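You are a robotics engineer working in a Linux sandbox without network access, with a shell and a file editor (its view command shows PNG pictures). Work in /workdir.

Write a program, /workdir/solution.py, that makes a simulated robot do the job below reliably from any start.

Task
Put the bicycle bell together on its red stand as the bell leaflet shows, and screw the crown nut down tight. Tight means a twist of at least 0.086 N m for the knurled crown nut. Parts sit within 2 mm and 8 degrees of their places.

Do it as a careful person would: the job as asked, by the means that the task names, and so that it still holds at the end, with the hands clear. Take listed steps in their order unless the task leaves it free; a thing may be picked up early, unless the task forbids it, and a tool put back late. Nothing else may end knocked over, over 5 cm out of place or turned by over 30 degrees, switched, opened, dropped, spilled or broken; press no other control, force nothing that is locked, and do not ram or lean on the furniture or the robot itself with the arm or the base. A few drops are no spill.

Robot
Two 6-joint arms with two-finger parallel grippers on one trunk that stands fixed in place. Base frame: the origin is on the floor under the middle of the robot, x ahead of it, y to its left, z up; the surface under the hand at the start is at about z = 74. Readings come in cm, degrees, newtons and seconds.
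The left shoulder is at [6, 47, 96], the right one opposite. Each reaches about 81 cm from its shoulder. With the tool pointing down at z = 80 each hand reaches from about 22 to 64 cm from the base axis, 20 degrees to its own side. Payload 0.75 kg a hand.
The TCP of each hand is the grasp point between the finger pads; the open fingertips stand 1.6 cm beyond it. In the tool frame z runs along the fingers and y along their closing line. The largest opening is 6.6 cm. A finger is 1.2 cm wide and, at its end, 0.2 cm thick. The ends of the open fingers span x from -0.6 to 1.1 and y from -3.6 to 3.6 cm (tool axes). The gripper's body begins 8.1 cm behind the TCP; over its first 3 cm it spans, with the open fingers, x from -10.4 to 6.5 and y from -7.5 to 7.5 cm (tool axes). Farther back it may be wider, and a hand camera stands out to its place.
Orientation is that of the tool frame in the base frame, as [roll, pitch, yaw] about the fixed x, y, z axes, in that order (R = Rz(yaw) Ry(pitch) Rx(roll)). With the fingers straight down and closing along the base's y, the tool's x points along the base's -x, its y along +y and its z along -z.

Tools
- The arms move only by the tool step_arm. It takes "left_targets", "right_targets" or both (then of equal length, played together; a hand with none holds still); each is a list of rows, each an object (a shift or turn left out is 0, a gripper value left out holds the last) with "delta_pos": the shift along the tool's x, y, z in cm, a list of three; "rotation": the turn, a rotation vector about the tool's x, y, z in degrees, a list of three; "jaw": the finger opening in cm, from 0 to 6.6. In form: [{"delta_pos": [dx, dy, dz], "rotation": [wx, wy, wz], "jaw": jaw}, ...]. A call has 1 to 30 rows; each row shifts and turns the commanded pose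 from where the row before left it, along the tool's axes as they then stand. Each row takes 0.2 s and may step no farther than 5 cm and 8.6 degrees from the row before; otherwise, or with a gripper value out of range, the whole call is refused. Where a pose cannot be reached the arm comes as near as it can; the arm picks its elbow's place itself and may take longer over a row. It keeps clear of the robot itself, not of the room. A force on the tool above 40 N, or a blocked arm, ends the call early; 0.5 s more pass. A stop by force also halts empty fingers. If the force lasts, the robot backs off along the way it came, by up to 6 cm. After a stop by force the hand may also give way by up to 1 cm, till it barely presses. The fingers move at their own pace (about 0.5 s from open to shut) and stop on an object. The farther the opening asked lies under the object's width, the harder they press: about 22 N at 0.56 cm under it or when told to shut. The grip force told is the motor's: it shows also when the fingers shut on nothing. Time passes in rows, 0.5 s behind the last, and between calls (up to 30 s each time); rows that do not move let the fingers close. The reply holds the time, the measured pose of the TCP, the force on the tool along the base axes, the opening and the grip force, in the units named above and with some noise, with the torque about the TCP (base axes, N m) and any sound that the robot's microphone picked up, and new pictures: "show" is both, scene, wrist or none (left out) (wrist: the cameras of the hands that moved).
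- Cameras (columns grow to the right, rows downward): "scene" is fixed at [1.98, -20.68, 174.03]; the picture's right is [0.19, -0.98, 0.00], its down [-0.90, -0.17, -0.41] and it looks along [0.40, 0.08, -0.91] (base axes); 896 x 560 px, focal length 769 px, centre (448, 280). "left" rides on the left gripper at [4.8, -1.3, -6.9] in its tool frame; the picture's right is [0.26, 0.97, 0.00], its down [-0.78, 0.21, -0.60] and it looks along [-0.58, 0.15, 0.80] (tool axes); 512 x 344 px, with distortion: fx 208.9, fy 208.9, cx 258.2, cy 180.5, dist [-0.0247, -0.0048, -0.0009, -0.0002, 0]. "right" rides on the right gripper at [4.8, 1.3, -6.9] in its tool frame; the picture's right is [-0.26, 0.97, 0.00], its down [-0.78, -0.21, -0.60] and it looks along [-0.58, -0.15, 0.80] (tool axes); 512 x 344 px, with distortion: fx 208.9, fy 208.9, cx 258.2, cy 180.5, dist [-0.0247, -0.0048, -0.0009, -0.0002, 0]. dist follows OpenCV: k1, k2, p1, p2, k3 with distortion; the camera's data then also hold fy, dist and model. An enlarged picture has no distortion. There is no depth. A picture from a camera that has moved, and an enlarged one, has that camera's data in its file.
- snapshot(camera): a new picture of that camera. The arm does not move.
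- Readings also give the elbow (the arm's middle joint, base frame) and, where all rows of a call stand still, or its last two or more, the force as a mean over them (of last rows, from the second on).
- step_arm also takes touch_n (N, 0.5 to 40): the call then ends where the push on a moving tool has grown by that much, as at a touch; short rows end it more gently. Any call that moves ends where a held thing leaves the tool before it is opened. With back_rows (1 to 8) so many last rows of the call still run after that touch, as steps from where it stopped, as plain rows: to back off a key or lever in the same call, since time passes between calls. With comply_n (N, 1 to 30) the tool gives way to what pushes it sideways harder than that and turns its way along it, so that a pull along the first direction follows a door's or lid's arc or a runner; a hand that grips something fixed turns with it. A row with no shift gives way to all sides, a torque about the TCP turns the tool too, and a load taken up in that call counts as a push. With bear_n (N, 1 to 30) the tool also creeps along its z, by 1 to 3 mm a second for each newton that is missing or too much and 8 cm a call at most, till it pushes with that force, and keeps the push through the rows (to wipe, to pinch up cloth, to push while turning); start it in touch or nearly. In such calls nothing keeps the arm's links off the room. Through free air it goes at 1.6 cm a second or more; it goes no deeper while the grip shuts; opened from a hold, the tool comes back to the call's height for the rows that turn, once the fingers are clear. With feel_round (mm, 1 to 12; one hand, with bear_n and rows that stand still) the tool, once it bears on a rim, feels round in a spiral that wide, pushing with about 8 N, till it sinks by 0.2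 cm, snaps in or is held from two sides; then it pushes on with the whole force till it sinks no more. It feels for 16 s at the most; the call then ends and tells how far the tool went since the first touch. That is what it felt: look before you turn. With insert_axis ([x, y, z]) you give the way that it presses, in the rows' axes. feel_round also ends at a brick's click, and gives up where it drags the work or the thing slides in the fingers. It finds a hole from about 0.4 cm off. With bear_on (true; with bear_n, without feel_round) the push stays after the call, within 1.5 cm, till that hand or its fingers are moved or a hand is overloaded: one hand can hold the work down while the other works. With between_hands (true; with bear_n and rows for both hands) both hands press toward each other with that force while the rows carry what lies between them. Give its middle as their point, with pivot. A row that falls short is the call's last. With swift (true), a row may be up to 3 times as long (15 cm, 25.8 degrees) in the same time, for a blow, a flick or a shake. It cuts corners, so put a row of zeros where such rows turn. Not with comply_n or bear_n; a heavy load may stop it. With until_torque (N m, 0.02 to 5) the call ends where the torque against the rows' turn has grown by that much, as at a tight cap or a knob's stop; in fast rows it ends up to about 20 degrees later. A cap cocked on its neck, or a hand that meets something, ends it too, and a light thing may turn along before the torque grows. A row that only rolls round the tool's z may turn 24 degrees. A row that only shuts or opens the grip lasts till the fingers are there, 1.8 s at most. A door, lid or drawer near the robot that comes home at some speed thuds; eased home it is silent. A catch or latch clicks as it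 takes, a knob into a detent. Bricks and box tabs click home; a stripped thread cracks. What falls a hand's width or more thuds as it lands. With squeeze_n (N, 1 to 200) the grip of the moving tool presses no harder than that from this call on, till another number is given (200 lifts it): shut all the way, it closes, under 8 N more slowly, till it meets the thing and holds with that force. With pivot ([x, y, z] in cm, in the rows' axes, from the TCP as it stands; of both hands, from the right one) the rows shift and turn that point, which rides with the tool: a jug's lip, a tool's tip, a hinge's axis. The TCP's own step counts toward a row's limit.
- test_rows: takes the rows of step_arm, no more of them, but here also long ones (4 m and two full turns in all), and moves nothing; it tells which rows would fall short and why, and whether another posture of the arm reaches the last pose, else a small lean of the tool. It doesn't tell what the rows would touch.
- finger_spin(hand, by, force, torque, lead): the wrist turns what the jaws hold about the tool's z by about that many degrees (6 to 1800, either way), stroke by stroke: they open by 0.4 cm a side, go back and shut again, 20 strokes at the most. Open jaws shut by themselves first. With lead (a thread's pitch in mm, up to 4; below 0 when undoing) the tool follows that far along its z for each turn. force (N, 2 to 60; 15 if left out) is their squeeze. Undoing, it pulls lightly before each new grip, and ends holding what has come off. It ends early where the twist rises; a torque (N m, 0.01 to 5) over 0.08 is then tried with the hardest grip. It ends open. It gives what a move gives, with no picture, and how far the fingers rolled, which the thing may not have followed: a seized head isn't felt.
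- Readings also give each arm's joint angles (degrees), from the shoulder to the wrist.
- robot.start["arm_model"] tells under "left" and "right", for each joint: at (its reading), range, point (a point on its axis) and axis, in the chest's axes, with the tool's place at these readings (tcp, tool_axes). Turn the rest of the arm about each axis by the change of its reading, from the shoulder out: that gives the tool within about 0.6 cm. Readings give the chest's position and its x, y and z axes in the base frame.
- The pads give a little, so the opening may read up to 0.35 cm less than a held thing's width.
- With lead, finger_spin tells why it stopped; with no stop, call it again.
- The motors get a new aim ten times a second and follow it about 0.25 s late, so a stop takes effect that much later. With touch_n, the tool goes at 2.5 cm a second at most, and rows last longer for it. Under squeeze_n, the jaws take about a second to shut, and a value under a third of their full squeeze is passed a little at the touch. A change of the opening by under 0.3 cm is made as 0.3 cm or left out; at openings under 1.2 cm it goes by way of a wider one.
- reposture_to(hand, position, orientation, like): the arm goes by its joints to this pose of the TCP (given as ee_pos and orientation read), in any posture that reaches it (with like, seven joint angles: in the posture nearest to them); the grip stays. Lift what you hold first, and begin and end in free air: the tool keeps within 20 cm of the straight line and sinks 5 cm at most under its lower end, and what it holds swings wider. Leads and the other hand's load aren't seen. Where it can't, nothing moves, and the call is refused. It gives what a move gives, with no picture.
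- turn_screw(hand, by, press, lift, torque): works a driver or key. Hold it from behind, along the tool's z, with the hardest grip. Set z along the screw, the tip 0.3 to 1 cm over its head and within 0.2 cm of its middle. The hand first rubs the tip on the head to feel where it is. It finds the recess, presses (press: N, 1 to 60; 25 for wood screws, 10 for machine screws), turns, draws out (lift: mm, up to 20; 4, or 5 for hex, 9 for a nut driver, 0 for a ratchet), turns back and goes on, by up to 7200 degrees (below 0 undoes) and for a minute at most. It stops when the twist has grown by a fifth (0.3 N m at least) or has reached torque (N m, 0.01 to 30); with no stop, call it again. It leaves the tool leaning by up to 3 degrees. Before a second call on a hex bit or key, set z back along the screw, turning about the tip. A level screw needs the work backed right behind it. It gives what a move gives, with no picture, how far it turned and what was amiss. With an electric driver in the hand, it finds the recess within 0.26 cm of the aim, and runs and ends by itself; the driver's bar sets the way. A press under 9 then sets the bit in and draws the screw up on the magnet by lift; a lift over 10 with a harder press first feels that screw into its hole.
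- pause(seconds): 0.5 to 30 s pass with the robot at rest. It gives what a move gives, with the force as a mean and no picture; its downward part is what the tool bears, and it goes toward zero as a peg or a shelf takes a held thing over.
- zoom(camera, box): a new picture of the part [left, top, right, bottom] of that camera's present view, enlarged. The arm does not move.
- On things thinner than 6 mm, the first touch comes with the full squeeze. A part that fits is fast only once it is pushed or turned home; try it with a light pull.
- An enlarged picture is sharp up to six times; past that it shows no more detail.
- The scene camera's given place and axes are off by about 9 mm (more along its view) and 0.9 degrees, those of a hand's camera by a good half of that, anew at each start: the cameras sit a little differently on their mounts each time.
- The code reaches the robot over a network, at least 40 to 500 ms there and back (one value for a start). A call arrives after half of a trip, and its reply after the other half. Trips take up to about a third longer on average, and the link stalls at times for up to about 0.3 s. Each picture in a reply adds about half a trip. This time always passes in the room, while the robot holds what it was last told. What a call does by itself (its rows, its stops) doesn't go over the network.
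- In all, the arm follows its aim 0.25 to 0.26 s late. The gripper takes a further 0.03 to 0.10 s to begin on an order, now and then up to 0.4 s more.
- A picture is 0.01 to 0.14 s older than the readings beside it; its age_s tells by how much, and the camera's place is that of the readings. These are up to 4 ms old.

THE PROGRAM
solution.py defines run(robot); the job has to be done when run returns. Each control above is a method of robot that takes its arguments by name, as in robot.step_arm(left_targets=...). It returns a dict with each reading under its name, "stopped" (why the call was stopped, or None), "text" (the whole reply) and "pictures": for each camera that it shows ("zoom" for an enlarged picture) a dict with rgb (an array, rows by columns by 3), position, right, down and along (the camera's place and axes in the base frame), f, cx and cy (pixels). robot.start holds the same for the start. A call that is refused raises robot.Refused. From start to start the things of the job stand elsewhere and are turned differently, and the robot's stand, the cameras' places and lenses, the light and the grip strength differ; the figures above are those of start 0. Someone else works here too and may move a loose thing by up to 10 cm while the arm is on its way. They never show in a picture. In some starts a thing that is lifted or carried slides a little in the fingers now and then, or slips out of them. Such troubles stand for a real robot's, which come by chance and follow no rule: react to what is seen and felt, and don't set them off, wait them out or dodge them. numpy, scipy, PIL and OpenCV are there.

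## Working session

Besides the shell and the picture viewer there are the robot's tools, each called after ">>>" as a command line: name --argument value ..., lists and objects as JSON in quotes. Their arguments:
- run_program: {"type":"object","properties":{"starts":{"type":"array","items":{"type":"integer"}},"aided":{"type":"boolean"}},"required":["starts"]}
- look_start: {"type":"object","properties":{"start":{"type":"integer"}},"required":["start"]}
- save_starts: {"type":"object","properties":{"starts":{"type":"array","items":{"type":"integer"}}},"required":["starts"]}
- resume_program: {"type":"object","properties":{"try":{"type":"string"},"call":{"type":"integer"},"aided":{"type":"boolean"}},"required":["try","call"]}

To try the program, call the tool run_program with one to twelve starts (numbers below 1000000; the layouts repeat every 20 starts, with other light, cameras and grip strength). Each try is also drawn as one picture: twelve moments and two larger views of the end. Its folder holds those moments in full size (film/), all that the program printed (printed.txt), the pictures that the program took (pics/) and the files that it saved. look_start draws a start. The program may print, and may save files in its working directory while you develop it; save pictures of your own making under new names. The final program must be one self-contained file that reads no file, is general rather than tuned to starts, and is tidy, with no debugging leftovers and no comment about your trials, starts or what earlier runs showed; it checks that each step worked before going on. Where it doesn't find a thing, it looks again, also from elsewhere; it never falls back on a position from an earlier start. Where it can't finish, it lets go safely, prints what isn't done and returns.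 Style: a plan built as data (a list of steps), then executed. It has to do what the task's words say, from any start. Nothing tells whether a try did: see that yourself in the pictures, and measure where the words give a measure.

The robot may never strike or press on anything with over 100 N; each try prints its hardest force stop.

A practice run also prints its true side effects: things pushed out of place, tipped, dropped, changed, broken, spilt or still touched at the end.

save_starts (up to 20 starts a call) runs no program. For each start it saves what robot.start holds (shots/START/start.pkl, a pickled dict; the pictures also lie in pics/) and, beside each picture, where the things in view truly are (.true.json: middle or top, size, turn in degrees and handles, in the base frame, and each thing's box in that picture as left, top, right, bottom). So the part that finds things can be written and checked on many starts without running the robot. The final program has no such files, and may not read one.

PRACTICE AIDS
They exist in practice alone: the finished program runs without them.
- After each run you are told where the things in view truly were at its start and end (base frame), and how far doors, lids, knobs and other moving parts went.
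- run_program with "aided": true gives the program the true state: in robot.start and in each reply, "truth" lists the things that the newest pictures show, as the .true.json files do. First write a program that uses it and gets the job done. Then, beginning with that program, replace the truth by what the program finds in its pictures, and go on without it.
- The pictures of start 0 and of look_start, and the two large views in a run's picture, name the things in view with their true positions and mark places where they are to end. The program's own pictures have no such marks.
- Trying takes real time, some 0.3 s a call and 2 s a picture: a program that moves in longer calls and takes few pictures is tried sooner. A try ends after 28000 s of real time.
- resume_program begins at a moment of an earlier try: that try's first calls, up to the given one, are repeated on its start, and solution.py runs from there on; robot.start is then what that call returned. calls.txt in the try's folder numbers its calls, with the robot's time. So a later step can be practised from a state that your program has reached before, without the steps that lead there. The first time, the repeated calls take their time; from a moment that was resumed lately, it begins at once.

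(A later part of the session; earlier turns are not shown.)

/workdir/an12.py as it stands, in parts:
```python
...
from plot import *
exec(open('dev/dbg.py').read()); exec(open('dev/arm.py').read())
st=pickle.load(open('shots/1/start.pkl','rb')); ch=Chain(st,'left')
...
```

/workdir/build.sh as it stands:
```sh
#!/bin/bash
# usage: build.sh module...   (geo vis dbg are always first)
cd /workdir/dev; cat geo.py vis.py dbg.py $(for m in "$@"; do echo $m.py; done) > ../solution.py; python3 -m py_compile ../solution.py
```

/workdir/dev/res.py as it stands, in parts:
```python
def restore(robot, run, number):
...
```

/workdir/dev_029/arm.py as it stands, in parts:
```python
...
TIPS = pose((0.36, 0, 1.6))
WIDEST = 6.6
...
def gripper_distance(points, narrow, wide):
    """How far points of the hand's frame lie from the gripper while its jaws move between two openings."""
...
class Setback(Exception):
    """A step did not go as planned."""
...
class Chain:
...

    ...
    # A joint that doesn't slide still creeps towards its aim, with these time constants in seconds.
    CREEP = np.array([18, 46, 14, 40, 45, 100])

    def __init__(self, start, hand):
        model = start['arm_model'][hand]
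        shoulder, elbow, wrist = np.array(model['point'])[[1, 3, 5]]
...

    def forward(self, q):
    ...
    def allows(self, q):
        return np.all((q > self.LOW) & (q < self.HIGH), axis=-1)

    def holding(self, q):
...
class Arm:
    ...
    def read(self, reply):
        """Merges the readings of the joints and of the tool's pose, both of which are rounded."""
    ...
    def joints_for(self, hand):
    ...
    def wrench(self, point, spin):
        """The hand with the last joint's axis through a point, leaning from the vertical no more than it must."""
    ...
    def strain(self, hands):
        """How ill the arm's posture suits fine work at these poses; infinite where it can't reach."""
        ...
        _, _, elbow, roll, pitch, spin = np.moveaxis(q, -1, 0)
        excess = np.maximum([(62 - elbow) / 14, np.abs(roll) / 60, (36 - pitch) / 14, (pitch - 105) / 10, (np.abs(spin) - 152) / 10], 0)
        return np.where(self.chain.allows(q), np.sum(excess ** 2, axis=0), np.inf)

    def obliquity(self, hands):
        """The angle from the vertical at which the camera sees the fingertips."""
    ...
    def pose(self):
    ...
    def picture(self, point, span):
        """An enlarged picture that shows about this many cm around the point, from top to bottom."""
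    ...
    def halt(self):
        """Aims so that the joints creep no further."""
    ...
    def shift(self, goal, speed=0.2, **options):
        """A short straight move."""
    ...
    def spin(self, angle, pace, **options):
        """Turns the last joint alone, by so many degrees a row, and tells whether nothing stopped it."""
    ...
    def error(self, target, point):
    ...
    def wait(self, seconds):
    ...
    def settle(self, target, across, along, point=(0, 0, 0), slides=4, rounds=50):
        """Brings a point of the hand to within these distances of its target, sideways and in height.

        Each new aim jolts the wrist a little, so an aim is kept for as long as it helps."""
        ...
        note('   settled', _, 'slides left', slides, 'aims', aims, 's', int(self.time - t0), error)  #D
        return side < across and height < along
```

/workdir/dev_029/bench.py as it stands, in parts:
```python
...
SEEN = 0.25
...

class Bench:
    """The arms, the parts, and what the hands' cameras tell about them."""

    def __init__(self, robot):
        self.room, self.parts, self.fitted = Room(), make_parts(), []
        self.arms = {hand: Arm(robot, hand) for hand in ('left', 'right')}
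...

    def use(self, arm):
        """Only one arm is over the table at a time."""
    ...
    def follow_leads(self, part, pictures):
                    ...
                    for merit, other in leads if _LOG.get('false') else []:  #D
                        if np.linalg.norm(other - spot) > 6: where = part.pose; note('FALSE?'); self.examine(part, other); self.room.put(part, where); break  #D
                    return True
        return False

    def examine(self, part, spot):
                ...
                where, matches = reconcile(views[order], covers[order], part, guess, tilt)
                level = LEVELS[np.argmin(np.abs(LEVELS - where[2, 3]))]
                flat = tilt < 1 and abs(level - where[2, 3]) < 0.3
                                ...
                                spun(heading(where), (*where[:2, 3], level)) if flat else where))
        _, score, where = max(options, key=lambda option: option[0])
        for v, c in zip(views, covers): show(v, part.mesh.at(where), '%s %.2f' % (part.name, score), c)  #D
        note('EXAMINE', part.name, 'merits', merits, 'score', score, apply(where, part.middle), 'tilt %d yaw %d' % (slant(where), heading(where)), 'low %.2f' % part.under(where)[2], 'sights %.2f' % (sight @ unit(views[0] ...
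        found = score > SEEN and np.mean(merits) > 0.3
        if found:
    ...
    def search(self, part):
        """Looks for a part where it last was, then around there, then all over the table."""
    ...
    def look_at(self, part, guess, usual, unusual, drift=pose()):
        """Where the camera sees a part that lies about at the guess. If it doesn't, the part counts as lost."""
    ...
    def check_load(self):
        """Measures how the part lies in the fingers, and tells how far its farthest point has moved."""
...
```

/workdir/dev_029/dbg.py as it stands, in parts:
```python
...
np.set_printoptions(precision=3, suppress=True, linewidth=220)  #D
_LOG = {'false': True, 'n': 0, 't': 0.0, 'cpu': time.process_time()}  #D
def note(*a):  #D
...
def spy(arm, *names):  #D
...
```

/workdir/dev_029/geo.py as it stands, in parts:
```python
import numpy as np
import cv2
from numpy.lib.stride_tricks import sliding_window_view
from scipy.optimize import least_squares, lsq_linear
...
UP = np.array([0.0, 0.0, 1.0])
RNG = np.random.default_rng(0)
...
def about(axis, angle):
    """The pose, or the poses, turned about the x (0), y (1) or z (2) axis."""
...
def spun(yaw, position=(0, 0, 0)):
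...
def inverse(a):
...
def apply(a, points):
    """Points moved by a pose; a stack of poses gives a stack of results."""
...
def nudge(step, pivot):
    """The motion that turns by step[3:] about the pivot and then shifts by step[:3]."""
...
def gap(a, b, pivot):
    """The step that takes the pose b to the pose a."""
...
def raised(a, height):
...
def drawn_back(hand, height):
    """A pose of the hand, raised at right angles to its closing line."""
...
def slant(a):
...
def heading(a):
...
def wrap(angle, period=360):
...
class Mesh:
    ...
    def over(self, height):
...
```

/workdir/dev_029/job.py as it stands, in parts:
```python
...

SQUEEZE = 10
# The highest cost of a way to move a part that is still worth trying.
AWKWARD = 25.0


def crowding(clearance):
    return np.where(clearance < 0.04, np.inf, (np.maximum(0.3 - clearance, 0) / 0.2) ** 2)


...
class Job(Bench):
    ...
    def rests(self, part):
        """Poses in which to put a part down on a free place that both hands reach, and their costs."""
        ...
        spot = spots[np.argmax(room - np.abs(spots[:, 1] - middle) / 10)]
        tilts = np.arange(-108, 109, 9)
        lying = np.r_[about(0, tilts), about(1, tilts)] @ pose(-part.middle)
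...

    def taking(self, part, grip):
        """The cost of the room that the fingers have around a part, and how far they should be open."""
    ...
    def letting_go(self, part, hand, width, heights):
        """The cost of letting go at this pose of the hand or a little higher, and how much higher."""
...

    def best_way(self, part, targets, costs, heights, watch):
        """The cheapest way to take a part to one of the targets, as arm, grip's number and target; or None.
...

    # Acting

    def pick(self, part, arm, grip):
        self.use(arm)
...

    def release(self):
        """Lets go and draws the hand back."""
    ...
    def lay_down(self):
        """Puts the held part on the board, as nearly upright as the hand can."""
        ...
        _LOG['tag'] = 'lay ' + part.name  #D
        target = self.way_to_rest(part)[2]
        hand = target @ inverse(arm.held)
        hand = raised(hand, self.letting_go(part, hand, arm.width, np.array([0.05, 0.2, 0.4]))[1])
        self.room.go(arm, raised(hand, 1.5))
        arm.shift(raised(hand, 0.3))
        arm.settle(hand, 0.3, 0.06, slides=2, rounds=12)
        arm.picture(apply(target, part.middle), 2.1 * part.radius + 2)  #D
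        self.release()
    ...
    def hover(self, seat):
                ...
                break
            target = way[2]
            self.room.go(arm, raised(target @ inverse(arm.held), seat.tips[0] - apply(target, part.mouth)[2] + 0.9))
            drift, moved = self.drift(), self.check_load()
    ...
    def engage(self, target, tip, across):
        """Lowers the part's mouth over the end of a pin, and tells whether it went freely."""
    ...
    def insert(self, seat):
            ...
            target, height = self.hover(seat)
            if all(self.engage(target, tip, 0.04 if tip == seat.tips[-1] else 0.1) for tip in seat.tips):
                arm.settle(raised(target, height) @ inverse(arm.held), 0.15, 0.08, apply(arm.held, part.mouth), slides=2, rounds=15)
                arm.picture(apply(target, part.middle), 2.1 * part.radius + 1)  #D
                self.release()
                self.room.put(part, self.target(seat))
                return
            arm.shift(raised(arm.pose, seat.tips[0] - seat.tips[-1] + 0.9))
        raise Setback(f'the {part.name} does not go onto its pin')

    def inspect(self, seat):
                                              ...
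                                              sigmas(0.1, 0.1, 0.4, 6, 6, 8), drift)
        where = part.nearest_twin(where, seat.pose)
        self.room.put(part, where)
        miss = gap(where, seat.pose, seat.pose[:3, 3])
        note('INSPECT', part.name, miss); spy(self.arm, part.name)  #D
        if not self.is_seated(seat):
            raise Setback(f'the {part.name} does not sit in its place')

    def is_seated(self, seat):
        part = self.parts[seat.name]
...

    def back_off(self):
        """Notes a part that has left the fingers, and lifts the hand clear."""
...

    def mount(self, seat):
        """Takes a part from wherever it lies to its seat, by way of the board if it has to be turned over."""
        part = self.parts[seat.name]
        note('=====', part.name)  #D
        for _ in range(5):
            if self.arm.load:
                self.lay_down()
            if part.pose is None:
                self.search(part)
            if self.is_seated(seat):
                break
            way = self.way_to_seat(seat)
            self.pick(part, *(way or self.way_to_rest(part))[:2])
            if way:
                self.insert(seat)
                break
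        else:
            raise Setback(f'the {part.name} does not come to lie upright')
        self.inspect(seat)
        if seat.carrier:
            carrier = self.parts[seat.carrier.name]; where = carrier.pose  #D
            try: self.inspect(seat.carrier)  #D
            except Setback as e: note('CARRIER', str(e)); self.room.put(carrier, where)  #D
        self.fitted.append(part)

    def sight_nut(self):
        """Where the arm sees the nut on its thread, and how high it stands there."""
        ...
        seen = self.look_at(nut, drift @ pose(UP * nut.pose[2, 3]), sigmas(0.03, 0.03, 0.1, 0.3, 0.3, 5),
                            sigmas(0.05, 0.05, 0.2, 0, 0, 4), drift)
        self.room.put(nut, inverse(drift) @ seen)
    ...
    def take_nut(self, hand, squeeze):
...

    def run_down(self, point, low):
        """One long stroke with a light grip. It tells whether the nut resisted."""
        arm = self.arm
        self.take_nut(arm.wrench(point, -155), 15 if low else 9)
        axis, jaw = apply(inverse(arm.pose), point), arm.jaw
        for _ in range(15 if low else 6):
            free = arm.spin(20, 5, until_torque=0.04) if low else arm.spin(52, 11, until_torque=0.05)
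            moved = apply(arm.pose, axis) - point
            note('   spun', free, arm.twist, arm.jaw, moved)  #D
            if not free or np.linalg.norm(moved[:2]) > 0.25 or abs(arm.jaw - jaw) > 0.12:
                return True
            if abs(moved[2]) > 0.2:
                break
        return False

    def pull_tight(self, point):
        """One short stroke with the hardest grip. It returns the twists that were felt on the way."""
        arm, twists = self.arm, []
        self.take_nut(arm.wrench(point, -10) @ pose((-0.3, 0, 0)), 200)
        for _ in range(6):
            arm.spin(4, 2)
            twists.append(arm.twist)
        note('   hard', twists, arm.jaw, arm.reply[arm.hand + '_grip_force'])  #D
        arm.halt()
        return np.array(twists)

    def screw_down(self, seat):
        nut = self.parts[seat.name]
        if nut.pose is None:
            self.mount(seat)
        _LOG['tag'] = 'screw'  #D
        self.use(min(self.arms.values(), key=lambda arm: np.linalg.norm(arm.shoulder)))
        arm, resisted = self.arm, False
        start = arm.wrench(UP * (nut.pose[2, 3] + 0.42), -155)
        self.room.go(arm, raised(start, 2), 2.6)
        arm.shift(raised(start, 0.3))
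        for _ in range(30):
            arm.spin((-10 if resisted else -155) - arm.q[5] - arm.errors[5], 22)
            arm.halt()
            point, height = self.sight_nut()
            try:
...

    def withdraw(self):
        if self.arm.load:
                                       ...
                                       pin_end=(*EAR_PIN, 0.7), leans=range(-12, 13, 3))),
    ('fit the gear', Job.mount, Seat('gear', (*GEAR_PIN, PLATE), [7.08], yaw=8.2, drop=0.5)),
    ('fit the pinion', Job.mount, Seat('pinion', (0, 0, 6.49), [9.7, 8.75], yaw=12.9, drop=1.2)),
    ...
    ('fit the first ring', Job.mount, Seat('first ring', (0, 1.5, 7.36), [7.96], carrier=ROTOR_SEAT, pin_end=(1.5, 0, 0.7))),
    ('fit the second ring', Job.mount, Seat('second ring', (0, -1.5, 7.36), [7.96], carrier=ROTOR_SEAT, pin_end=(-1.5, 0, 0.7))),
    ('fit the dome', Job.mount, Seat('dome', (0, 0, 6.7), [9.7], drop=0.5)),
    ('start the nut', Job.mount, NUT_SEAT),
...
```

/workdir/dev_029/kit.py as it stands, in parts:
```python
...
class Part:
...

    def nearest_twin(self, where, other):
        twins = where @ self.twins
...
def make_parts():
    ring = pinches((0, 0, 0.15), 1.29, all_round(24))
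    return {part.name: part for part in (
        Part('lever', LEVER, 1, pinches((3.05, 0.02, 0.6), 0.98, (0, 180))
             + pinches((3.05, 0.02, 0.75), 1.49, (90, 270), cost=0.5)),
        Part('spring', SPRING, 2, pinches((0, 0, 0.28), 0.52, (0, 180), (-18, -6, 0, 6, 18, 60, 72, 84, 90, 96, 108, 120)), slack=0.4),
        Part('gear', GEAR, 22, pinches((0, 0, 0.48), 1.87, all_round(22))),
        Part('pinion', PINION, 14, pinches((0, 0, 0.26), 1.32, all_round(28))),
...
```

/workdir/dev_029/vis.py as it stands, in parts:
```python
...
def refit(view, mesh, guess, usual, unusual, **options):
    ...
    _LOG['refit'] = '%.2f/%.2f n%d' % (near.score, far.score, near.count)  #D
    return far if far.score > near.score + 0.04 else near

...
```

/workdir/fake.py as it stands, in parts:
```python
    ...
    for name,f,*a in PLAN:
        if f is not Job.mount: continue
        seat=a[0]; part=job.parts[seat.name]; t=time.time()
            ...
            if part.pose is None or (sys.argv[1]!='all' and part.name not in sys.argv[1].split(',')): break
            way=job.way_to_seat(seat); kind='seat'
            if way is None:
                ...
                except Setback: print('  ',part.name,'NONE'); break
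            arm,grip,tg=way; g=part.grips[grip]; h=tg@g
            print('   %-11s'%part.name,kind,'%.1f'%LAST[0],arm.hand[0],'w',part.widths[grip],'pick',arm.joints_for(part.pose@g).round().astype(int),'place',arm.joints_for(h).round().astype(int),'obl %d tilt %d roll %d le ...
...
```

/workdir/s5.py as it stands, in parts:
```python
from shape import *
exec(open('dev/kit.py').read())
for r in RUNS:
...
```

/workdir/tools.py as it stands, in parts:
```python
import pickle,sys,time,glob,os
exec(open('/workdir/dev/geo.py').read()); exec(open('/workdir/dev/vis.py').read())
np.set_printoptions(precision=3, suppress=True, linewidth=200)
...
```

View /workdir/pics/a.png

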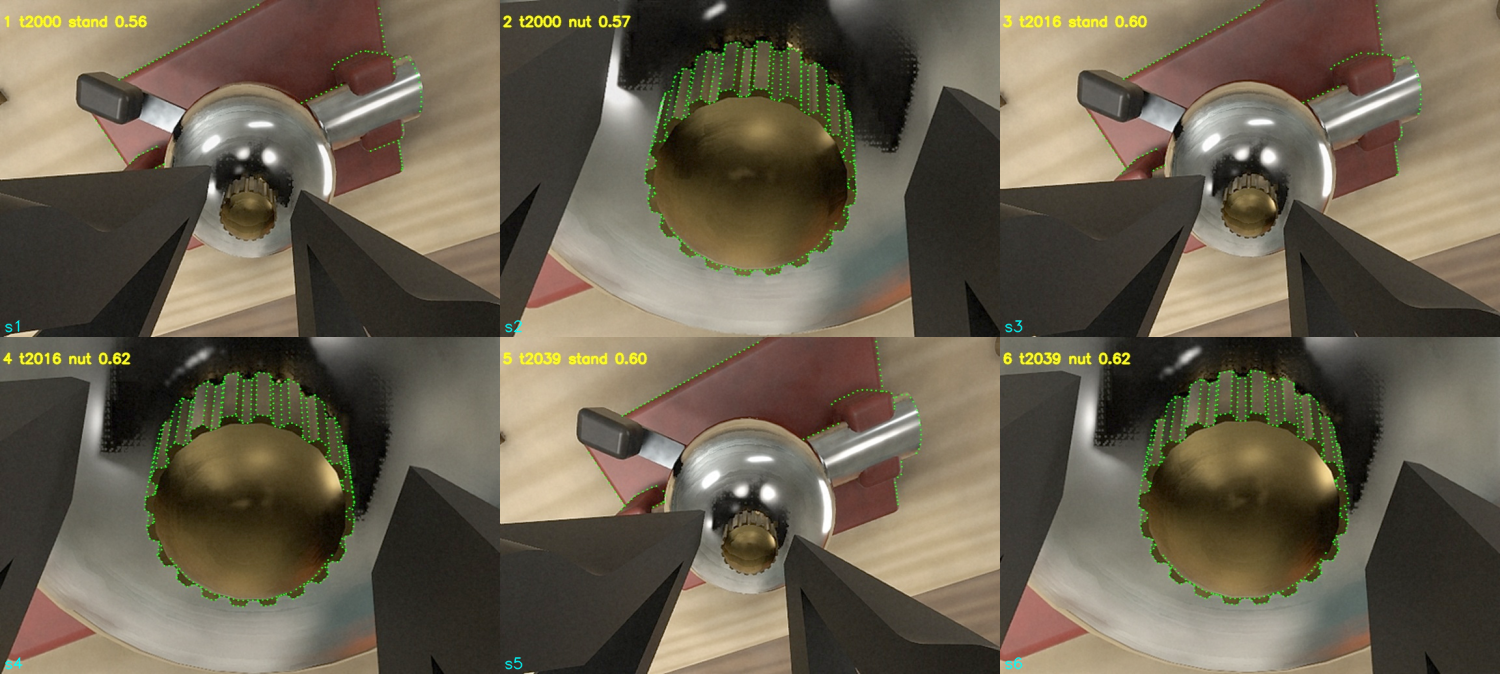

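```bash
cd /workdir
python3 - <<'E'
import re
def sub(f,a,b):
    s=open(f).read(); assert s.count(a)==1,(f,a,s.count(a)); open(f,'w').write(s.replace(a,b))
sub('dev/dbg.py',"'false': True","'false': False")
# platform keep-out
sub('dev/arm.py','''    CREEP = np.array([18, 46, 14, 40, 45, 100])
''','''    CREEP = np.array([18, 46, 14, 40, 45, 100])
    # Points along the upper front edge of the robot's own pedestal.
    PEDESTAL = np.array([(11.5, y, -12.4) for y in range(-12, 13)])
''')
sub('dev/arm.py','''        return np.all((q > self.LOW) & (q < self.HIGH), axis=-1)
''','''        """Whether the joints are within their ranges and the gripper is clear of the pedestal."""
        hand = self.forward(q) @ TIPS
        edge = (self.PEDESTAL - hand[..., None, :3, 3] * (1, 0, 1)) @ hand[..., :3, :3]
        return np.all((q > self.LOW) & (q < self.HIGH), axis=-1) & (gripper_distance(edge, 0, WIDEST).min(-1) > 0.2)
''')
sub('dev/arm.py','''        excess = np.maximum([(62 - elbow) / 14, np.abs(roll) / 60, (36 - pitch) / 14, (pitch - 105) / 10, (np.abs(spin) - 152) / 10], 0)
''','''        excess = np.maximum([(62 - elbow) / 14, (45 - elbow) / 4, np.abs(roll) / 60, (36 - pitch) / 14, (pitch - 105) / 10,
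                             (np.abs(spin) - 152) / 10], 0)
''')
sub('dev/vis.py',"far.score > near.score + 0.04","far.score > near.score + 0.05")
sub('dev/bench.py',"found = score > SEEN and np.mean(merits) > 0.3","found = score > SEEN and score + np.mean(merits) > 0.71")
E
export OMP_NUM_THREADS=1 OPENBLAS_NUM_THREADS=1; ./build.sh arm kit find room cal bench job; cat > f3.py <<'E'
import sys; sys.argv=sys.argv[:1]
exec(open('/workdir/fake.py').read().split("if __name__")[0])
job,S=setup(9); p=job.parts['spring']; print(S, p.pose, p.spot)
for n in ('lever','dome','nut'): print(n, job.parts[n].spot)
hands=p.pose@p.grips
for arm in job.arms.values():
    f=p.costs+.6*arm.strain(hands)+((180-slant(hands))/50)**2+(arm.obliquity(hands)/50)**2+AWKWARD*(headroom(hands,.52)<0)
    R=[(f[k]+job.taking(p,k)[0],k) for k in np.argsort(f)[:400] if f[k]<25]
    print(arm.hand,len(R),np.min(f))
    for c,k in sorted(R)[:4]: print(c,f[k],job.taking(p,k),arm.joints_for(hands[k]).round(),hands[k][:3,2].round(2),hands[k][:3,1].round(2))
E
python3 f3.py; python3 - <<'E'
import json,glob
for f in sorted(glob.glob('/workdir/shots/9/pics/*.true.json')):
    d=json.load(open(f)); d=d if isinstance(d,list) else d.get('things',d)
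    for t in d:
        if 'spring' in t['name']: print(f[-25:],t)
E
```

```text
[44.  -4.  74.9] [[ -0.174   0.271   0.947 -15.065]
 [  0.985   0.048   0.167  -2.646]
 [  0.      0.961  -0.276  -0.485]
 [  0.      0.      0.      1.   ]] [-14.8  -2.6  -0.9]
lever [-2.448 19.089  0.   ]
dome [  0.3 -12.4   0. ]
nut [-15.2  -9.2  -0.9]
left 116 1.004178383109812
20.512083214685166 15.541032440327692 (np.float64(4.971050774357475), np.float64(0.87)) [-72.  61.  48.  15.  69.   3.] [ 0.24  0.04 -0.97] [0.96 0.17 0.24]
20.512083214685177 15.541032440327696 (np.float64(4.971050774357479), np.float64(0.87)) [-72.  61.  48.  15.  69.   3.] [ 0.24  0.04 -0.97] [0.96 0.17 0.24]
20.803725406000666 15.15447052298624 (np.float64(5.649254883014424), np.float64(0.87)) [-71.  57.  57.  15.  59.   2.] [ 0.26 -0.06 -0.96] [0.96 0.17 0.24]
20.803725406000687 15.15447052298624 (np.float64(5.649254883014445), np.float64(0.87)) [-71.  57.  57.  15.  59.   2.] [ 0.26 -0.06 -0.96] [0.96 0.17 0.24]
right 266 0.5566042548613213
20.089266772629262 15.118215998271786 (np.float64(4.971050774357475), np.float64(0.87)) [ 65.  36. 100. -19.  38. 160.] [ 0.24  0.04 -0.97] [0.96 0.17 0.24]
20.08926677262927 15.11821599827179 (np.float64(4.971050774357479), np.float64(0.87)) [ 65.  36. 100. -19.  38. 160.] [ 0.24  0.04 -0.97] [0.96 0.17 0.24]
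20.25029017054898 14.864198036446165 (np.float64(5.386092134102815), np.float64(0.87)) [ 65.  36. 100. -19.  37. 160.] [ 0.24  0.04 -0.97] [0.96 0.17 0.24]
20.250290170549 14.864198036446167 (np.float64(5.386092134102832), np.float64(0.87)) [ 65.  36. 100. -19.  37. 160.] [ 0.24  0.04 -0.97] [0.96 0.17 0.24]
9/pics/000_left.true.json {'name': 'return spring', 'centre': [29.2, -6.6, 74.3], 'size': [2.7, 0.7, 0.6], 'yaw': 100.0, 'tilt': 106, 'foot_top_z': [73.9, 74.8], 'box': [90, -11, 110, -4]}
/pics/000_right.true.json {'name': 'return spring', 'centre': [29.2, -6.6, 74.3], 'size': [2.7, 0.7, 0.6], 'yaw': 100.0, 'tilt': 106, 'foot_top_z': [73.9, 74.8], 'box': [293, 5, 313, 16]}
/pics/000_scene.true.json {'name': 'return spring', 'centre': [29.2, -6.6, 74.3], 'size': [2.7, 0.7, 0.6], 'yaw': 100.0, 'tilt': 106, 'foot_top_z': [73.9, 74.8], 'box': [560, 390, 568, 405]}
```

```bash
cd /workdir && python3 - <<'E'
def sub(f,a,b):
    s=open(f).read(); assert s.count(a)==1,(f,a,s.count(a)); open(f,'w').write(s.replace(a,b))
def between(f,a,b,new):
    s=open(f).read(); i=s.index(a); j=s.index(b,i); open(f,'w').write(s[:i]+new+s[j:])
# settle tells the miss
sub('dev/arm.py','''        return side < across and height < along
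''','''        return np.linalg.norm(self.error(target, point)[:3])
''')
sub('dev/arm.py','''"""Brings a point of the hand to within these distances of its target, sideways and in height.
''','''"""Brings a point of the hand to within these distances of its target, sideways and in height; returns the miss.
''')
# spring end grips, shunning a grip
sub('dev/kit.py','''    ring = pinches((0, 0, 0.15), 1.29, all_round(24))
''','''    ring = pinches((0, 0, 0.15), 1.29, all_round(24))
    coil = pinches((0, 0, 0.28), 0.52, (0, 180), (-18, -6, 0, 6, 18, 60, 72, 84, 90, 96, 108, 120))
    # Taken by its ends, the spring swings round unless the fingertips lie along the axes of its eyes.
    eyes = [(hand @ pose(0.1 * UP), width, cost) for hand, width, cost in pinches((0, 0, 0.145), 2.7, (90, 270), cost=-1)
            if abs(hand[2, 2]) < 0.15]
''')
sub('dev/kit.py',"pinches((0, 0, 0.28), 0.52, (0, 180), (-18, -6, 0, 6, 18, 60, 72, 84, 90, 96, 108, 120)), slack=0.4),","coil + eyes, slack=0.4),")
sub('dev/kit.py','''    def nearest_twin(self''','''    def shun(self, grip):
        """Makes a grip that has failed, and those like it, less attractive."""
        likeness = (self.nearest_twin(pose(), pose()) @ self.grips[grip])[:3, :3]
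        self.costs = self.costs + 3 * np.exp(4 * (np.sum(self.grips[:, :3, :3] * likeness, axis=(1, 2)) - 3))

    def nearest_twin(self''')
sub('dev/kit.py','''        likeness = (self.nearest_twin(pose(), pose()) @ self.grips[grip])[:3, :3]
        self.costs = self.costs + 3 * np.exp(4 * (np.sum(self.grips[:, :3, :3] * likeness, axis=(1, 2)) - 3))
''','''        likeness = np.sum(self.grips[:, :3, :3] * self.grips[grip, :3, :3], axis=(1, 2)) - 3
        self.costs = self.costs + 3 * np.exp(4 * likeness)
''')
# examine
between('dev/bench.py',"                level = LEVELS[np.argmin","        _, score, where = max(options",'''                where, bonus = come_to_rest(part, where, spot[2])
                options.append((sum(map(rating, matches)) * (1 + bonus), min(match.score for match in matches), where))
''')
sub('dev/bench.py','''class Bench:
''','''def come_to_rest(part, where, ground):
    """The nearest pose in which a part can lie, and a bonus for how likely it is to lie so."""
    level = LEVELS[np.argmin(np.abs(LEVELS - where[2, 3]))]
    flat = slant(where) < 4 and abs(level - where[2, 3]) < 0.3
    if flat:
        where = spun(heading(where), (*where[:2, 3], level))
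    points = apply(where, part.cloud)
    sunk = max(np.max((ground if ground > 1 else floor(points, -0.2)) - points[:, 2]), 0)
    return raised(where, sunk), 0.15 * flat + 0.05 * where[2, 2] - max(sunk - 0.15, 0)


class Bench:
''')
between('dev/job.py',"        tilts = np.arange(-108, 109, 9)","    def taking(",'''        tilts = np.arange(-174, 181, 6)
        lying = np.r_[about(0, tilts), about(1, tilts)] @ pose(-part.middle)
        lying = pose(np.outer(-apply(lying, part.cloud)[..., 2].min(1), UP)) @ lying
        targets = spun(all_round(8) + RNG.uniform(0, 45), spot)[:, None] @ lying
        return targets.reshape(-1, 4, 4), np.tile(np.interp(np.abs(tilts), (0, 36, 54, 180), (0, 5, 10, 18)), 16)

''')
between('dev/job.py',"    def best_way(","    # Acting",'''    def grips_for(self, arm, part):
        """The grips that an arm may use on a part, their widths, and what each costs at the least."""
        if arm.load:
            return inverse(arm.held)[None], np.array([arm.width]), np.zeros(1)
        hands = part.pose @ part.grips
        costs = (part.costs + 0.6 * arm.strain(hands) + ((180 - slant(hands)) / 50) ** 2 + (arm.obliquity(hands) / 50) ** 2
                 + 0.3 * (arm is not self.arm) + AWKWARD * (headroom(hands, part.widths) < 0))
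        return part.grips, part.widths, costs

    def best_way(self, part, targets, costs, heights, watch):
        """The cheapest way to take a part to one of the targets. To watch is to want the camera high over the target."""
        best, picks, places = Way(AWKWARD, None, None, None), {}, {}
        for arm in [self.arm] if self.arm.load else self.arms.values():
            grips, widths, fetching = self.grips_for(arm, part)
            least = np.where(targets[:, 2, :3] @ grips[:, :3, 2].T < -0.55, np.add.outer(costs, fetching), np.inf)
            order = np.argsort(least, axis=None)
            for first in range(0, len(order), 5000):
                target, grip = np.unravel_index(order[first:first + 5000], least.shape)
                if least[target[0], grip[0]] >= best.cost:
                    break
                hands = targets[target] @ grips[grip]
                total = (least[target, grip] + arm.strain(hands) + watch * (arm.obliquity(hands) / 20) ** 2
                         + AWKWARD * (headroom(raised(hands, heights[-1]), widths[grip]) < 0))
                for k in np.argsort(total):
                    if total[k] >= best.cost:
                        break
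                    if grip[k] not in picks:
                        picks[grip[k]] = 0 if arm.load else self.taking(part, grip[k])[0]
                    if total[k] + picks[grip[k]] < best.cost:
                        key = (*np.round(hands[k, :3], 2).ravel(), widths[grip[k]])
                        if key not in places:
                            places[key] = self.letting_go(part, hands[k], widths[grip[k]], heights)[0]
                        way = Way(total[k] + picks[grip[k]] + places[key], arm, grip[k], targets[target[k]])
                        best = min(best, way, key=lambda each: each.cost)
        note('way', part.name, 'seat' if watch else 'rest', float(best.cost), *(() if best.arm is None else (best.arm.hand, 'tilt %d' % slant(best.target))))  #D
        return best if best.arm else None

    def way_to_seat(self, seat):
        part = self.parts[seat.name]
        targets = self.target(seat) @ part.twins[:, None] @ about(0, seat.leans)
        return self.best_way(part, targets.reshape(-1, 4, 4), np.tile((seat.leans / 9) ** 2, part.turns), seat.heights, True)

    def way_to_rest(self, part):
        return self.best_way(part, *self.rests(part), REST_HEIGHTS, False)

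    def choose(self, seat, detour):
        """The way to the seat, or to the board where that is cheaper even with the cost of a detour; and which it is."""
        part = self.parts[seat.name]
        direct = self.way_to_seat(seat)
        relay = None if direct and direct.cost < detour else self.way_to_rest(part)
        if relay and not (direct and direct.cost < relay.cost + detour):
            return relay, False
        if direct is None:
            self.room.put(part, None)
            raise Setback(f'there is no way to move the {part.name}')
        return direct, True

''')
sub('dev/job.py','''AWKWARD = 25.0
''','''AWKWARD = 25.0
# The heights over the board from which a part may be let go.
REST_HEIGHTS = np.array([0.05, 0.2, 0.4])

Way = namedtuple('Way', 'cost arm grip target')
''')
sub('dev/geo.py',"import numpy as np\nimport cv2\n","from collections import namedtuple\n\nimport cv2\nimport numpy as np\n")
between('dev/job.py',"    def pick(self","    def release(",'''    def grasp(self, part, way):
        arm, hand, width = way.arm, part.grips[way.grip], part.widths[way.grip]
        self.use(arm)
        _LOG['tag'] = 'pick ' + part.name  #D
        opening = self.taking(part, way.grip)[1]
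        tilt, height = (0.5, 0.04) if slant(part.pose) < 1 else (3, 0.1)
        self.room.go(arm, drawn_back(part.pose @ hand, 3.0), opening)
        note('pick', part.name, arm.hand, 'q', arm.q.round(), 'w', width, 'tool z', hand[:3, 2], 'y', hand[:3, 1])  #D
        seen = self.look_at(part, part.pose, sigmas(0.12, 0.12, height, tilt, tilt, 3), sigmas(0.3, 0.3, height, tilt, tilt, 6))
        arm.shift(drawn_back(seen @ hand, 0.45))
        arm.halt()
        seen = self.look_at(part, seen, sigmas(0.05, 0.05, height / 2, tilt / 2, tilt / 2, 1),
                            sigmas(0.15, 0.15, height, tilt, tilt, 4))
        arrived = arm.settle(seen @ hand, 0.07, 0.05, rounds=25) < 0.35
        held = inverse(arm.pose) @ seen
        self.room.put(part, None)
        if arrived:
            arm.grip(0, squeeze_n=SQUEEZE)
            arm.wait(1.0)
        note('gripped', part.name, arm.jaw, arm.reply[arm.hand + '_grip_force'], gap(inverse(arm.pose) @ seen, held, np.zeros(3)))  #D
        if not (arrived and max(width - 0.45, 0.3) < arm.jaw < width + 0.15):
            part.shun(way.grip)
            arm.grip(opening)
            raise Setback(f'the fingers missed the {part.name}')
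        arm.load, arm.held, arm.width = part, held, width

    def pick(self, part, way):
        self.grasp(part, way)
        self.arm.shift(raised(self.arm.pose, max(10.2 - part.spot[2], 2) if part.spot[2] > 6 else 2), 0.15)
        self.arm.halt()
        self.check_load()

''')
between('dev/job.py',"        target = self.way_to_rest(part)[2]","        self.room.go(arm, raised(hand, 1.5))",'''        way = self.way_to_rest(part)
        if way is None:
            raise Setback(f'there is no way to put the {part.name} down')
        hand = way.target @ inverse(arm.held)
        hand = raised(hand, self.letting_go(part, hand, arm.width, REST_HEIGHTS)[1])
''')
sub('dev/job.py',"arm.picture(apply(target, part.middle), 2.1 * part.radius + 2)  #D","arm.picture(apply(way.target, part.middle), 2.1 * part.radius + 2)  #D")
sub('dev/job.py',"            target = way[2]\n","            target = way.target\n")
between('dev/job.py',"            if all(self.engage(target, tip","            arm.shift(raised(arm.pose, seat.tips[0]",'''            if all(self.engage(target, tip, 0.04 if tip == seat.tips[-1] else 0.1) for tip in seat.tips):
                hand = raised(target, height) @ inverse(arm.held)
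                if arm.settle(hand, 0.15, 0.08, apply(arm.held, part.mouth), slides=2, rounds=15) < 0.35:
                    arm.picture(apply(target, part.middle), 2.1 * part.radius + 1)  #D
                    self.release()
                    self.room.put(part, self.target(seat))
                    return
''')
between('dev/job.py',"    def is_seated(","    def back_off(",'''    def miss(self, seat):
        """The step from a part's place to where it is thought to be."""
        part = self.parts[seat.name]
        return gap(part.nearest_twin(part.pose, seat.pose), seat.pose, seat.pose[:3, 3])

    def is_seated(self, seat):
        miss = self.miss(seat)
        return (np.linalg.norm(miss[:2]) < 0.2 + 0.05 * bool(seat.carrier) and abs(miss[2]) < 0.2
                and np.linalg.norm(miss[3:5]) < 11 and abs(miss[5]) < 25)

    def straighten(self, seat):
        """Checks a part on its pin, and turns it there for as long as it points the wrong way."""
        part = self.parts[seat.name]
        for allowed in (3, 3, 4, 5, 6):
            self.inspect(seat)
            if abs(self.miss(seat)[5]) < allowed:
                return
            way = self.way_to_seat(seat)
            if way is None:
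                break
            self.grasp(part, way)
            arm = self.arm
            where = part.nearest_twin(arm.pose @ arm.held, seat.pose)
            step = np.r_[0, 0, 0.03, 0, 0, wrap(heading(seat.pose) - heading(where))]
            note('STRAIGHTEN', part.name, step)  #D
            goal = nudge(step, where[:3, 3]) @ arm.pose
            arm.shift(goal, 0.1)
            arm.settle(goal, 0.15, 0.12, apply(arm.held, part.mouth), slides=2, rounds=8)
            self.release()
        if abs(self.miss(seat)[5]) > 7.5:
            raise Setback(f'the {part.name} points the wrong way')

''')
sub('dev/job.py','''        where = part.nearest_twin(where, seat.pose)
        self.room.put(part, where)
        miss = gap(where, seat.pose, seat.pose[:3, 3])
        note('INSPECT', part.name, miss); spy(self.arm, part.name)  #D
''','''        self.room.put(part, where)
        note('INSPECT', part.name, self.miss(seat)); spy(self.arm, part.name)  #D
''')
between('dev/job.py',"    def mount(self","    def sight_nut(",'''    def mount(self, seat):
        """Takes a part from wherever it lies to its seat, by way of the board if it has to be turned over."""
        part = self.parts[seat.name]
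        note('=====', part.name)  #D
        for detour in (7, 10, 14, 18, 25):
            if self.arm.load:
                self.lay_down()
            if part.pose is None:
                self.search(part)
            if self.is_seated(seat):
                break
            way, direct = self.choose(seat, detour)
            self.pick(part, way)
            if direct:
                self.insert(seat)
                break
        else:
            raise Setback(f'the {part.name} does not come to lie upright')
        if part.turns > 2 or seat.carrier:
            self.inspect(seat)
        else:
            self.straighten(seat)
        self.fitted.add(part)

''')
sub('dev/bench.py',"Room(), make_parts(), []","Room(), make_parts(), set()")
sub('dev/job.py',"sigmas(0.05, 0.05, 0.2, 0, 0, 4), drift)","sigmas(0.15, 0.15, 0.2, 0, 0, 4), drift)")
sub('dev/job.py','''    ('fit the gear',''','''    ('check the lever', Job.mount, LEVER_SEAT),
    ('fit the gear',''')
sub('dev/job.py','''    ('fit the second ring',''','''    ('check the rotor', Job.mount, ROTOR_SEAT),
    ('fit the second ring',''')
sub('dev/job.py','''    ('fit the dome',''','''    ('check the rotor again', Job.mount, ROTOR_SEAT),
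    ('fit the dome',''')
E
grep -n "def gripper_corners" -A4 dev/arm.py; grep -n "def headroom" -A5 dev/room.py
```

```text
26:def gripper_corners(jaw):
27-    body = [(x, y, -behind) for back, front, half, behind in BODY for x in (back, front) for y in (-half, half)]
28-    return np.r_[finger_sections(jaw, 1)[-2:].reshape(-1, 3), finger_sections(jaw, -1)[-2:].reshape(-1, 3), body]
29-
30-
16:def headroom(hands, jaw):
17-    """For each pose of the hand, how far the gripper stays over board and table."""
18-    corners = apply(hands, gripper_corners(jaw))
19-    return np.min(corners[..., 2] - floor(corners) - np.repeat([0, 0.3], [16, 8]), axis=-1)
20-
21-
```

```bash
cd /workdir && python3 - <<'E'
def sub(f,a,b):
    s=open(f).read(); assert s.count(a)==1,(f,a,s.count(a)); open(f,'w').write(s.replace(a,b))
def between(f,a,b,new):
    s=open(f).read(); i=s.index(a); j=s.index(b,i); open(f,'w').write(s[:i]+new+s[j:])
sub('dev/job.py',"headroom(hands, part.widths)","headroom(hands, part.widths.min())")
sub('dev/job.py',"headroom(raised(hands, heights[-1]), widths[grip])","headroom(raised(hands, heights[-1]), widths.min())")
between('dev/job.py',"    def miss(self","    def straighten(",'''    def miss(self, seat):
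        """The step from a part's place to where it is thought to be."""
        part, target = self.parts[seat.name], self.target(seat)
        return gap(part.nearest_twin(part.pose, target), target, target[:3, 3])

    def is_seated(self, seat):
        miss = self.miss(seat)
        return (np.linalg.norm(miss[:2]) < 0.2 and abs(miss[2]) < 0.2 and np.linalg.norm(miss[3:5]) < 11
                and abs(miss[5]) < (8 if seat.carrier else 25))

''')
between('dev/job.py',"    def run_down(self","    def withdraw(",'''    def run_down(self, point, low):
        """One long stroke with a light grip. It returns whether the nut resisted, and the twists of free turning."""
        arm, twists = self.arm, []
        self.take_nut(arm.wrench(point, -155), 15 if low else 9)
        axis, jaw = apply(inverse(arm.pose), point), arm.jaw
        for _ in range(15 if low else 6):
            free = arm.spin(20, 5, until_torque=0.04) if low else arm.spin(52, 11, until_torque=0.05)
            moved = apply(arm.pose, axis) - point
            note('   spun', free, arm.twist, arm.jaw, moved)  #D
            if not free or np.linalg.norm(moved[:2]) > 0.25 or abs(arm.jaw - jaw) > 0.12:
                return True, twists
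            if not low:
                twists.append(arm.twist)
            if abs(moved[2]) > 0.2:
                break
        return False, twists

    def pull_tight(self, point):
        """One short, slow stroke with the hardest grip. It returns the highest twist that lasted."""
        arm, twists = self.arm, []
        self.take_nut(arm.wrench(point, -10) @ pose((-0.3, 0, 0)), 200)
        for _ in range(6):
            arm.spin(4, 2)
            twists.append(arm.twist)
        note('   hard', twists, arm.jaw, arm.reply[arm.hand + '_grip_force'])  #D
        arm.halt()
        return np.mean(sorted(twists)[-2:])

    def screw_down(self, seat):
        """Runs the nut down, then pulls it well past tight, or as far past as the fingers can before they slip."""
        nut = self.parts[seat.name]
        if nut.pose is None:
            self.mount(seat)
        _LOG['tag'] = 'screw'  #D
        self.use(min(self.arms.values(), key=lambda arm: np.linalg.norm(arm.shoulder)))
        arm, resisted, idle, pulls = self.arm, False, [IDLE_TWIST], []
        start = arm.wrench(UP * (nut.pose[2, 3] + 0.42), -155)
        self.room.go(arm, raised(start, 2), 2.6)
        arm.shift(raised(start, 0.3))
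        for _ in range(45):
            arm.spin((-10 if resisted else -155) - arm.q[5] - arm.errors[5], 22)
            arm.halt()
            point, height = self.sight_nut()
            try:
                if resisted:
                    pulls.append((self.pull_tight(point + 0.42 * UP) - np.mean(idle), height))
                    twist, height = np.mean(pulls[-3:], axis=0)
                    note('PULL', len(pulls), pulls[-1][0], twist, height, 'idle', np.mean(idle))  #D
                    if len(pulls) > 2 and twist > max(0.135 - 0.0025 * len(pulls), TIGHT) and height < NUT_HOME + 0.15:
                        return
                    resisted = pulls[-1][0] > 0.045
                else:
                    resisted, twists = self.run_down(point + 0.42 * UP, height < NUT_HOME + 0.15)
                    idle += twists
            finally:
                arm.grip(2.6)
        raise Setback('the nut does not get tight')

''')
sub('dev/job.py','''SQUEEZE = 10
''','''SQUEEZE = 10
# The twist of a tight nut and that of the wrist's own friction, in N m, and the height of the nut on the dome.
TIGHT, IDLE_TWIST, NUT_HOME = 0.086, 0.035, 8.9
''')
s=open('fake.py').read()
i=s.index("            way=job.way_to_seat(seat)"); j=s.index("            arm,grip,tg=way")
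s=s[:i]+'''            try: way,direct=job.choose(seat,(7,10,14)[k])
            except Setback: print('  ',part.name,'NONE'); break
            kind='seat' if direct else 'REST'; LAST[0]=way.cost
'''+s[j:].replace("arm,grip,tg=way","_,arm,grip,tg=way").replace("if f is not Job.mount: continue","")
s=s.replace("if f is not Job.mount: continue","if f is not Job.mount or name.startswith('check'): continue")
open('fake.py','w').write(s)
E
cat > allplan.sh <<'E'
#!/bin/bash
export OMP_NUM_THREADS=1 OPENBLAS_NUM_THREADS=1
(python3 fake.py $1 0 1 2 3 4 5 6 7 8 9 > /tmp/f1.txt & python3 fake.py $1 10 11 12 13 14 15 16 17 18 19 > /tmp/f2.txt; wait); cat /tmp/f1.txt /tmp/f2.txt | sed -E 's/\[ +/[/g; s/ +/ /g' | awk '/^start/{printf "\n%s %s%s%s:", $2,$3,$4,$5; next} {n=$1; k=2; if($2=="ring"){k=3}; i=index($0,"place"); split(substr($0,i+7),a," "); printf " %s %s%s%s e%s;", substr(n,1,3), ($k=="seat"?"":$k" "), $(k+1), $(k+2), a[3]}'; echo
E
chmod +x allplan.sh; ./build.sh arm kit find room cal bench job; time ./allplan.sh lever,spring,dome,nut; grep -h REST /tmp/f1.txt /tmp/f2.txt
```

```text
0 [44.-4.]: lev 1.8r e70; spr 4.1r e60; dom 9.9l e57; nut 1.1l e58;
1 [44.1.]: lev 3.7r e48; spr REST 0.8l e66; spr 4.2r e72; dom 1.8r e59; nut 1.3r e59;
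2 [44.-4.]: lev 1.7r e63; spr 4.1r e60; dom 1.7r e74; nut 1.2l e58;
3 [39.6.]: lev 1.0l e62; spr 5.4l e47; dom 1.8r e61; nut 1.4l e81;
4 [44.-4.]: lev 8.7r e65; spr 4.8r e80; dom 1.8r e74; nut 1.1l e58;
5 [49.1.]: lev 5.9r e55; spr 4.1r e60; dom 2.1r e63; nut 1.1l e59;
6 [49.6.]: lev 2.8r e70; spr 3.4l e56; dom 3.3r e53; nut 2.4r e54;
7 [39.6.]: lev 1.2r e82; spr 9.5r e64; dom 1.9r e61; nut 1.4r e62;
8 [44.6.]: lev 1.9r e73; spr 4.2r e58; dom 1.5l e87; nut 1.7r e59;
9 [44.-4.]: lev 2.0l e69; spr REST 13.9r e86; spr 4.1r e60; dom 1.7r e74; nut 2.7r e55;
10 [44.-4.]: lev 2.3r e58; spr 4.2r e60; dom 1.8r e74; nut 1.3r e74;
11 [44.-4.]: lev 2.1l e69; spr 3.6r e86; dom 1.7r e74; nut 1.2l e58;
12 [44.6.]: lev 6.3r e51; spr 4.3r e58; dom 1.5l e79; nut 1.7r e59;
13 [39.1.]: lev 2.2r e59; spr 4.9r e72; dom 1.7r e71; nut 1.2r e68;
14 [39.-9.]: lev 1.9r e93; spr 3.7r e59; dom 1.7r e97; nut REST 11.6r e47; nut 1.5l e58;
15 [44.-4.]: lev 2.4l e68; spr 4.1r e86; dom 3.3l e73; nut 1.3r e74;
16 [49.1.]: lev 4.4r e90; spr 6.3r e60; dom 1.6l e62; nut 1.6r e60;
17 [44.11.]: lev REST 4.5r e56; lev 1.9l e71; spr 8.9l e50; dom 1.5l e90; nut 1.0l e89;
18 [39.-9.]: lev 2.1r e93; spr 3.9r e75; dom 1.8r e97;
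19 [44.-4.]: lev 2.1r e66; spr 8.7r e46; dom 1.7r e74; nut 1.3r e74;
   spring      REST 0.8 l w 0.52 pick [-54  38  92  -1  44   4] place [-59  51  66  -2  57  20] obl 33 tilt 6 roll 0 left 0 [0.32 0.08] 1.6s
   spring      REST 13.9 r w 2.7 pick [  57   43   85    9   60 -137] place [ 56  42  86  13  36 145] obl 11 tilt 17 roll 0 left 78 [0.88 0.17] 1.9s
   nut         REST 11.6 r w 1.6 pick [ 42  49  74 -22  39  52] place [59 61 47  9 88 29] obl 12 tilt 17 roll 0 left 48 [0.32 0.08] 1.4s
   lever       REST 4.5 r w 1.49 pick [ 19  42 100  71  38  61] place [ 59  60  56  46  39 -73] obl 69 tilt 41 roll 0 left 6 [0.47 0.08] 0.1s
real	0m26.179s
user	0m50.308s
sys	0m0.863s
```

```bash
cd /workdir && export OMP_NUM_THREADS=1 OPENBLAS_NUM_THREADS=1; cat > f3.py <<'E'
import sys; A=sys.argv[1:]; sys.argv=sys.argv[:1]
exec(open('/workdir/fake.py').read().split("if __name__")[0])
job,S=setup(int(A[0])); p=job.parts[A[1]]
T,C=job.rests(p); print(T[0,:3,3])
for arm in job.arms.values():
    G,W,F=job.grips_for(arm,p); ok=np.nonzero(F<8)[0]
    ok=np.array([k for k in ok if W[k]==float(A[2])]); ok=ok[np.argsort(F[ok])][:600]
    P=np.array([job.taking(p,k)[0] for k in ok]); print(arm.hand,len(ok),np.sum(P<9))
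    ok,P=ok[P<9],P[P<9]
    for left in (30,36,42,48,54):
        R=[]
        for t in np.nonzero(np.abs(slant(T)-left)<1)[0]:
            h=T[t]@G[ok]; m=(h[:,2,2]<-.55); 
            st=arm.strain(h); hr=headroom(raised(h,.4),W[ok].min())
            for i in np.nonzero(m)[0]: R.append((F[ok[i]]+P[i]+min(st[i],50)+30*max(-hr[i],0)+10*(hr[i]<0),F[ok[i]],P[i],st[i],hr[i],180-slant(h[i]),t,ok[i]))
        if R:
            r=min(R); h=T[r[6]]@G[r[7]]; print(left,np.round(r[:6],2),arm.joints_for(h).round(),np.round(job.letting_go(p,h,W[r[7]],REST_HEIGHTS),2))
E
python3 f3.py 9 spring 2.7; python3 f3.py 14 nut 1.6; grep -h "way nut" runs/029_start314/log.txt; grep -h "EXAMINE nut" runs/029_start314/log.txt | cut -c1-130
```

```text
[-9.986  3.975  0.557]
[-9.969 -2.056  1.231]
[1502 115] way nut seat 25.000
[1502 115] way nut rest 7.884 right tilt 45
[1555 122] way nut seat 25.000
[1555 123] way nut rest 8.371 right tilt 45
[1581 124] way nut rest 7.949 right tilt 45
[1628 130] way nut seat 0.907 right tilt 0
[1710 136] way nut seat 0.897 right tilt 0
[1735 137] way nut seat 0.644 right tilt 0
[343 46] EXAMINE nut merits [0.475 0.423] score 0.568 [13.721 -3.048 -0.092] tilt 89 yaw -160 low -0.90 sights 0.54 | 14.7 t89 z-0
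[364 52] EXAMINE nut merits [0.244 0.257] score 0.065 [-11.453   4.136   0.493] tilt 116 yaw -48 low -0.34 sights 0.56 | 0.7 t116 
[1555 122] EXAMINE nut merits [0.403 0.521] score 0.418 [13.675 -2.537 -0.058] tilt 89 yaw -170 low -0.86 sights 0.56 | 11.8 t89 z
[1628 130] EXAMINE nut merits [0.584 0.501] score 0.440 [-10.729   8.196   0.615] tilt 0 yaw 104 low 0.00 sights 0.63 | 14.5 t0 z0
[1710 135] EXAMINE nut merits [0.636 0.637] score 0.637 [-10.464   8.39    0.615] tilt 0 yaw 84 low 0.00 sights 1.00 | 16.3 t0 z0.Traceback (most recent call last):
  File "/workdir/f3.py", line 7, in <module>
    ok=np.array([k for k in ok if W[k]==float(A[2])]); ok=ok[np.argsort(F[ok])][:600]
                                                                        ~^^^^
IndexError: arrays used as indices must be of integer (or boolean) type
Traceback (most recent call last):
  File "/workdir/f3.py", line 7, in <module>
    ok=np.array([k for k in ok if W[k]==float(A[2])]); ok=ok[np.argsort(F[ok])][:600]
                                                                        ~^^^^
IndexError: arrays used as indices must be of integer (or boolean) type
```

```bash
cd /workdir && export OMP_NUM_THREADS=1 OPENBLAS_NUM_THREADS=1; sed -i 's/float(A\[2\])\]); ok/float(A[2])],int); ok/; s/P=np.array(\[job.taking(p,k)\[0\] for k in ok\]);/P=np.array([job.taking(p,k)[0] for k in ok]+[0])[:-1];/' f3.py; python3 f3.py 9 spring 2.7; python3 f3.py 14 nut 1.6
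```

```text
[-9.986  3.975  0.557]
left 0 0
[-9.969 -2.056  1.231]
left 0 0Traceback (most recent call last):
  File "/workdir/f3.py", line 14, in <module>
    st=arm.strain(h); hr=headroom(raised(h,.4),W[ok].min())
                                               ~~~~~~~~~^^
    return umr_minimum(a, axis, None, out, keepdims, initial, where)
ValueError: zero-size array to reduction operation minimum which has no identity
Traceback (most recent call last):
  File "/workdir/f3.py", line 14, in <module>
    st=arm.strain(h); hr=headroom(raised(h,.4),W[ok].min())
                                               ~~~~~~~~~^^
ValueError: zero-size array to reduction operation minimum which has no identity
```

```bash
cd /workdir && export OMP_NUM_THREADS=1 OPENBLAS_NUM_THREADS=1; sed -i 's/^    ok,P=ok\[P<9\],P\[P<9\]/    ok,P=ok[P<9],P[P<9]\n    if not len(ok): continue/' f3.py; python3 f3.py 9 spring 2.7; python3 f3.py 14 nut 1.6
```

```text
[-9.986  3.975  0.557]
left 0 0
right 18 2
36 [100.98   0.44   2.55   1.38  -2.89  54.  ] [41. 53. 83. 70. 57. 53.] [ inf 0.05]
42 [54.88  0.44  2.55  1.13 -1.36 48.  ] [42. 51. 83. 64. 54. 59.] [ inf 0.05]
48 [ 3.87  0.44  2.55  0.88  0.17 42.  ] [44. 49. 83. 56. 51. 67.] [ inf 0.05]
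54 [ 2.37  0.17  1.32  0.88  0.18 42.  ] [44. 49. 83. 56. 51. 67.] [ inf 0.05]
[-9.969 -2.056  1.231]
left 0 0
right 132 47
30 [ 1.17  0.7   0.    0.47  0.12 54.  ] [  38.   55.   77.   41.   88. -142.] [ inf 0.05]
36 [ 1.11  0.7   0.    0.41  0.81 48.  ] [  39.   51.   80.   38.   83. -141.] [ inf 0.05]
42 [ 1.04  0.7   0.    0.35  0.88 42.  ] [  41.   48.   84.   35.   77. -140.] [ inf 0.05]
48 [ 0.98  0.7   0.    0.29  0.95 36.  ] [  43.   44.   87.   32.   72. -137.] [ inf 0.05]
54 [ 0.92  0.7   0.    0.22  1.01 30.  ] [  45.   42.   90.   28.   67. -134.] [ inf 0.05]
```

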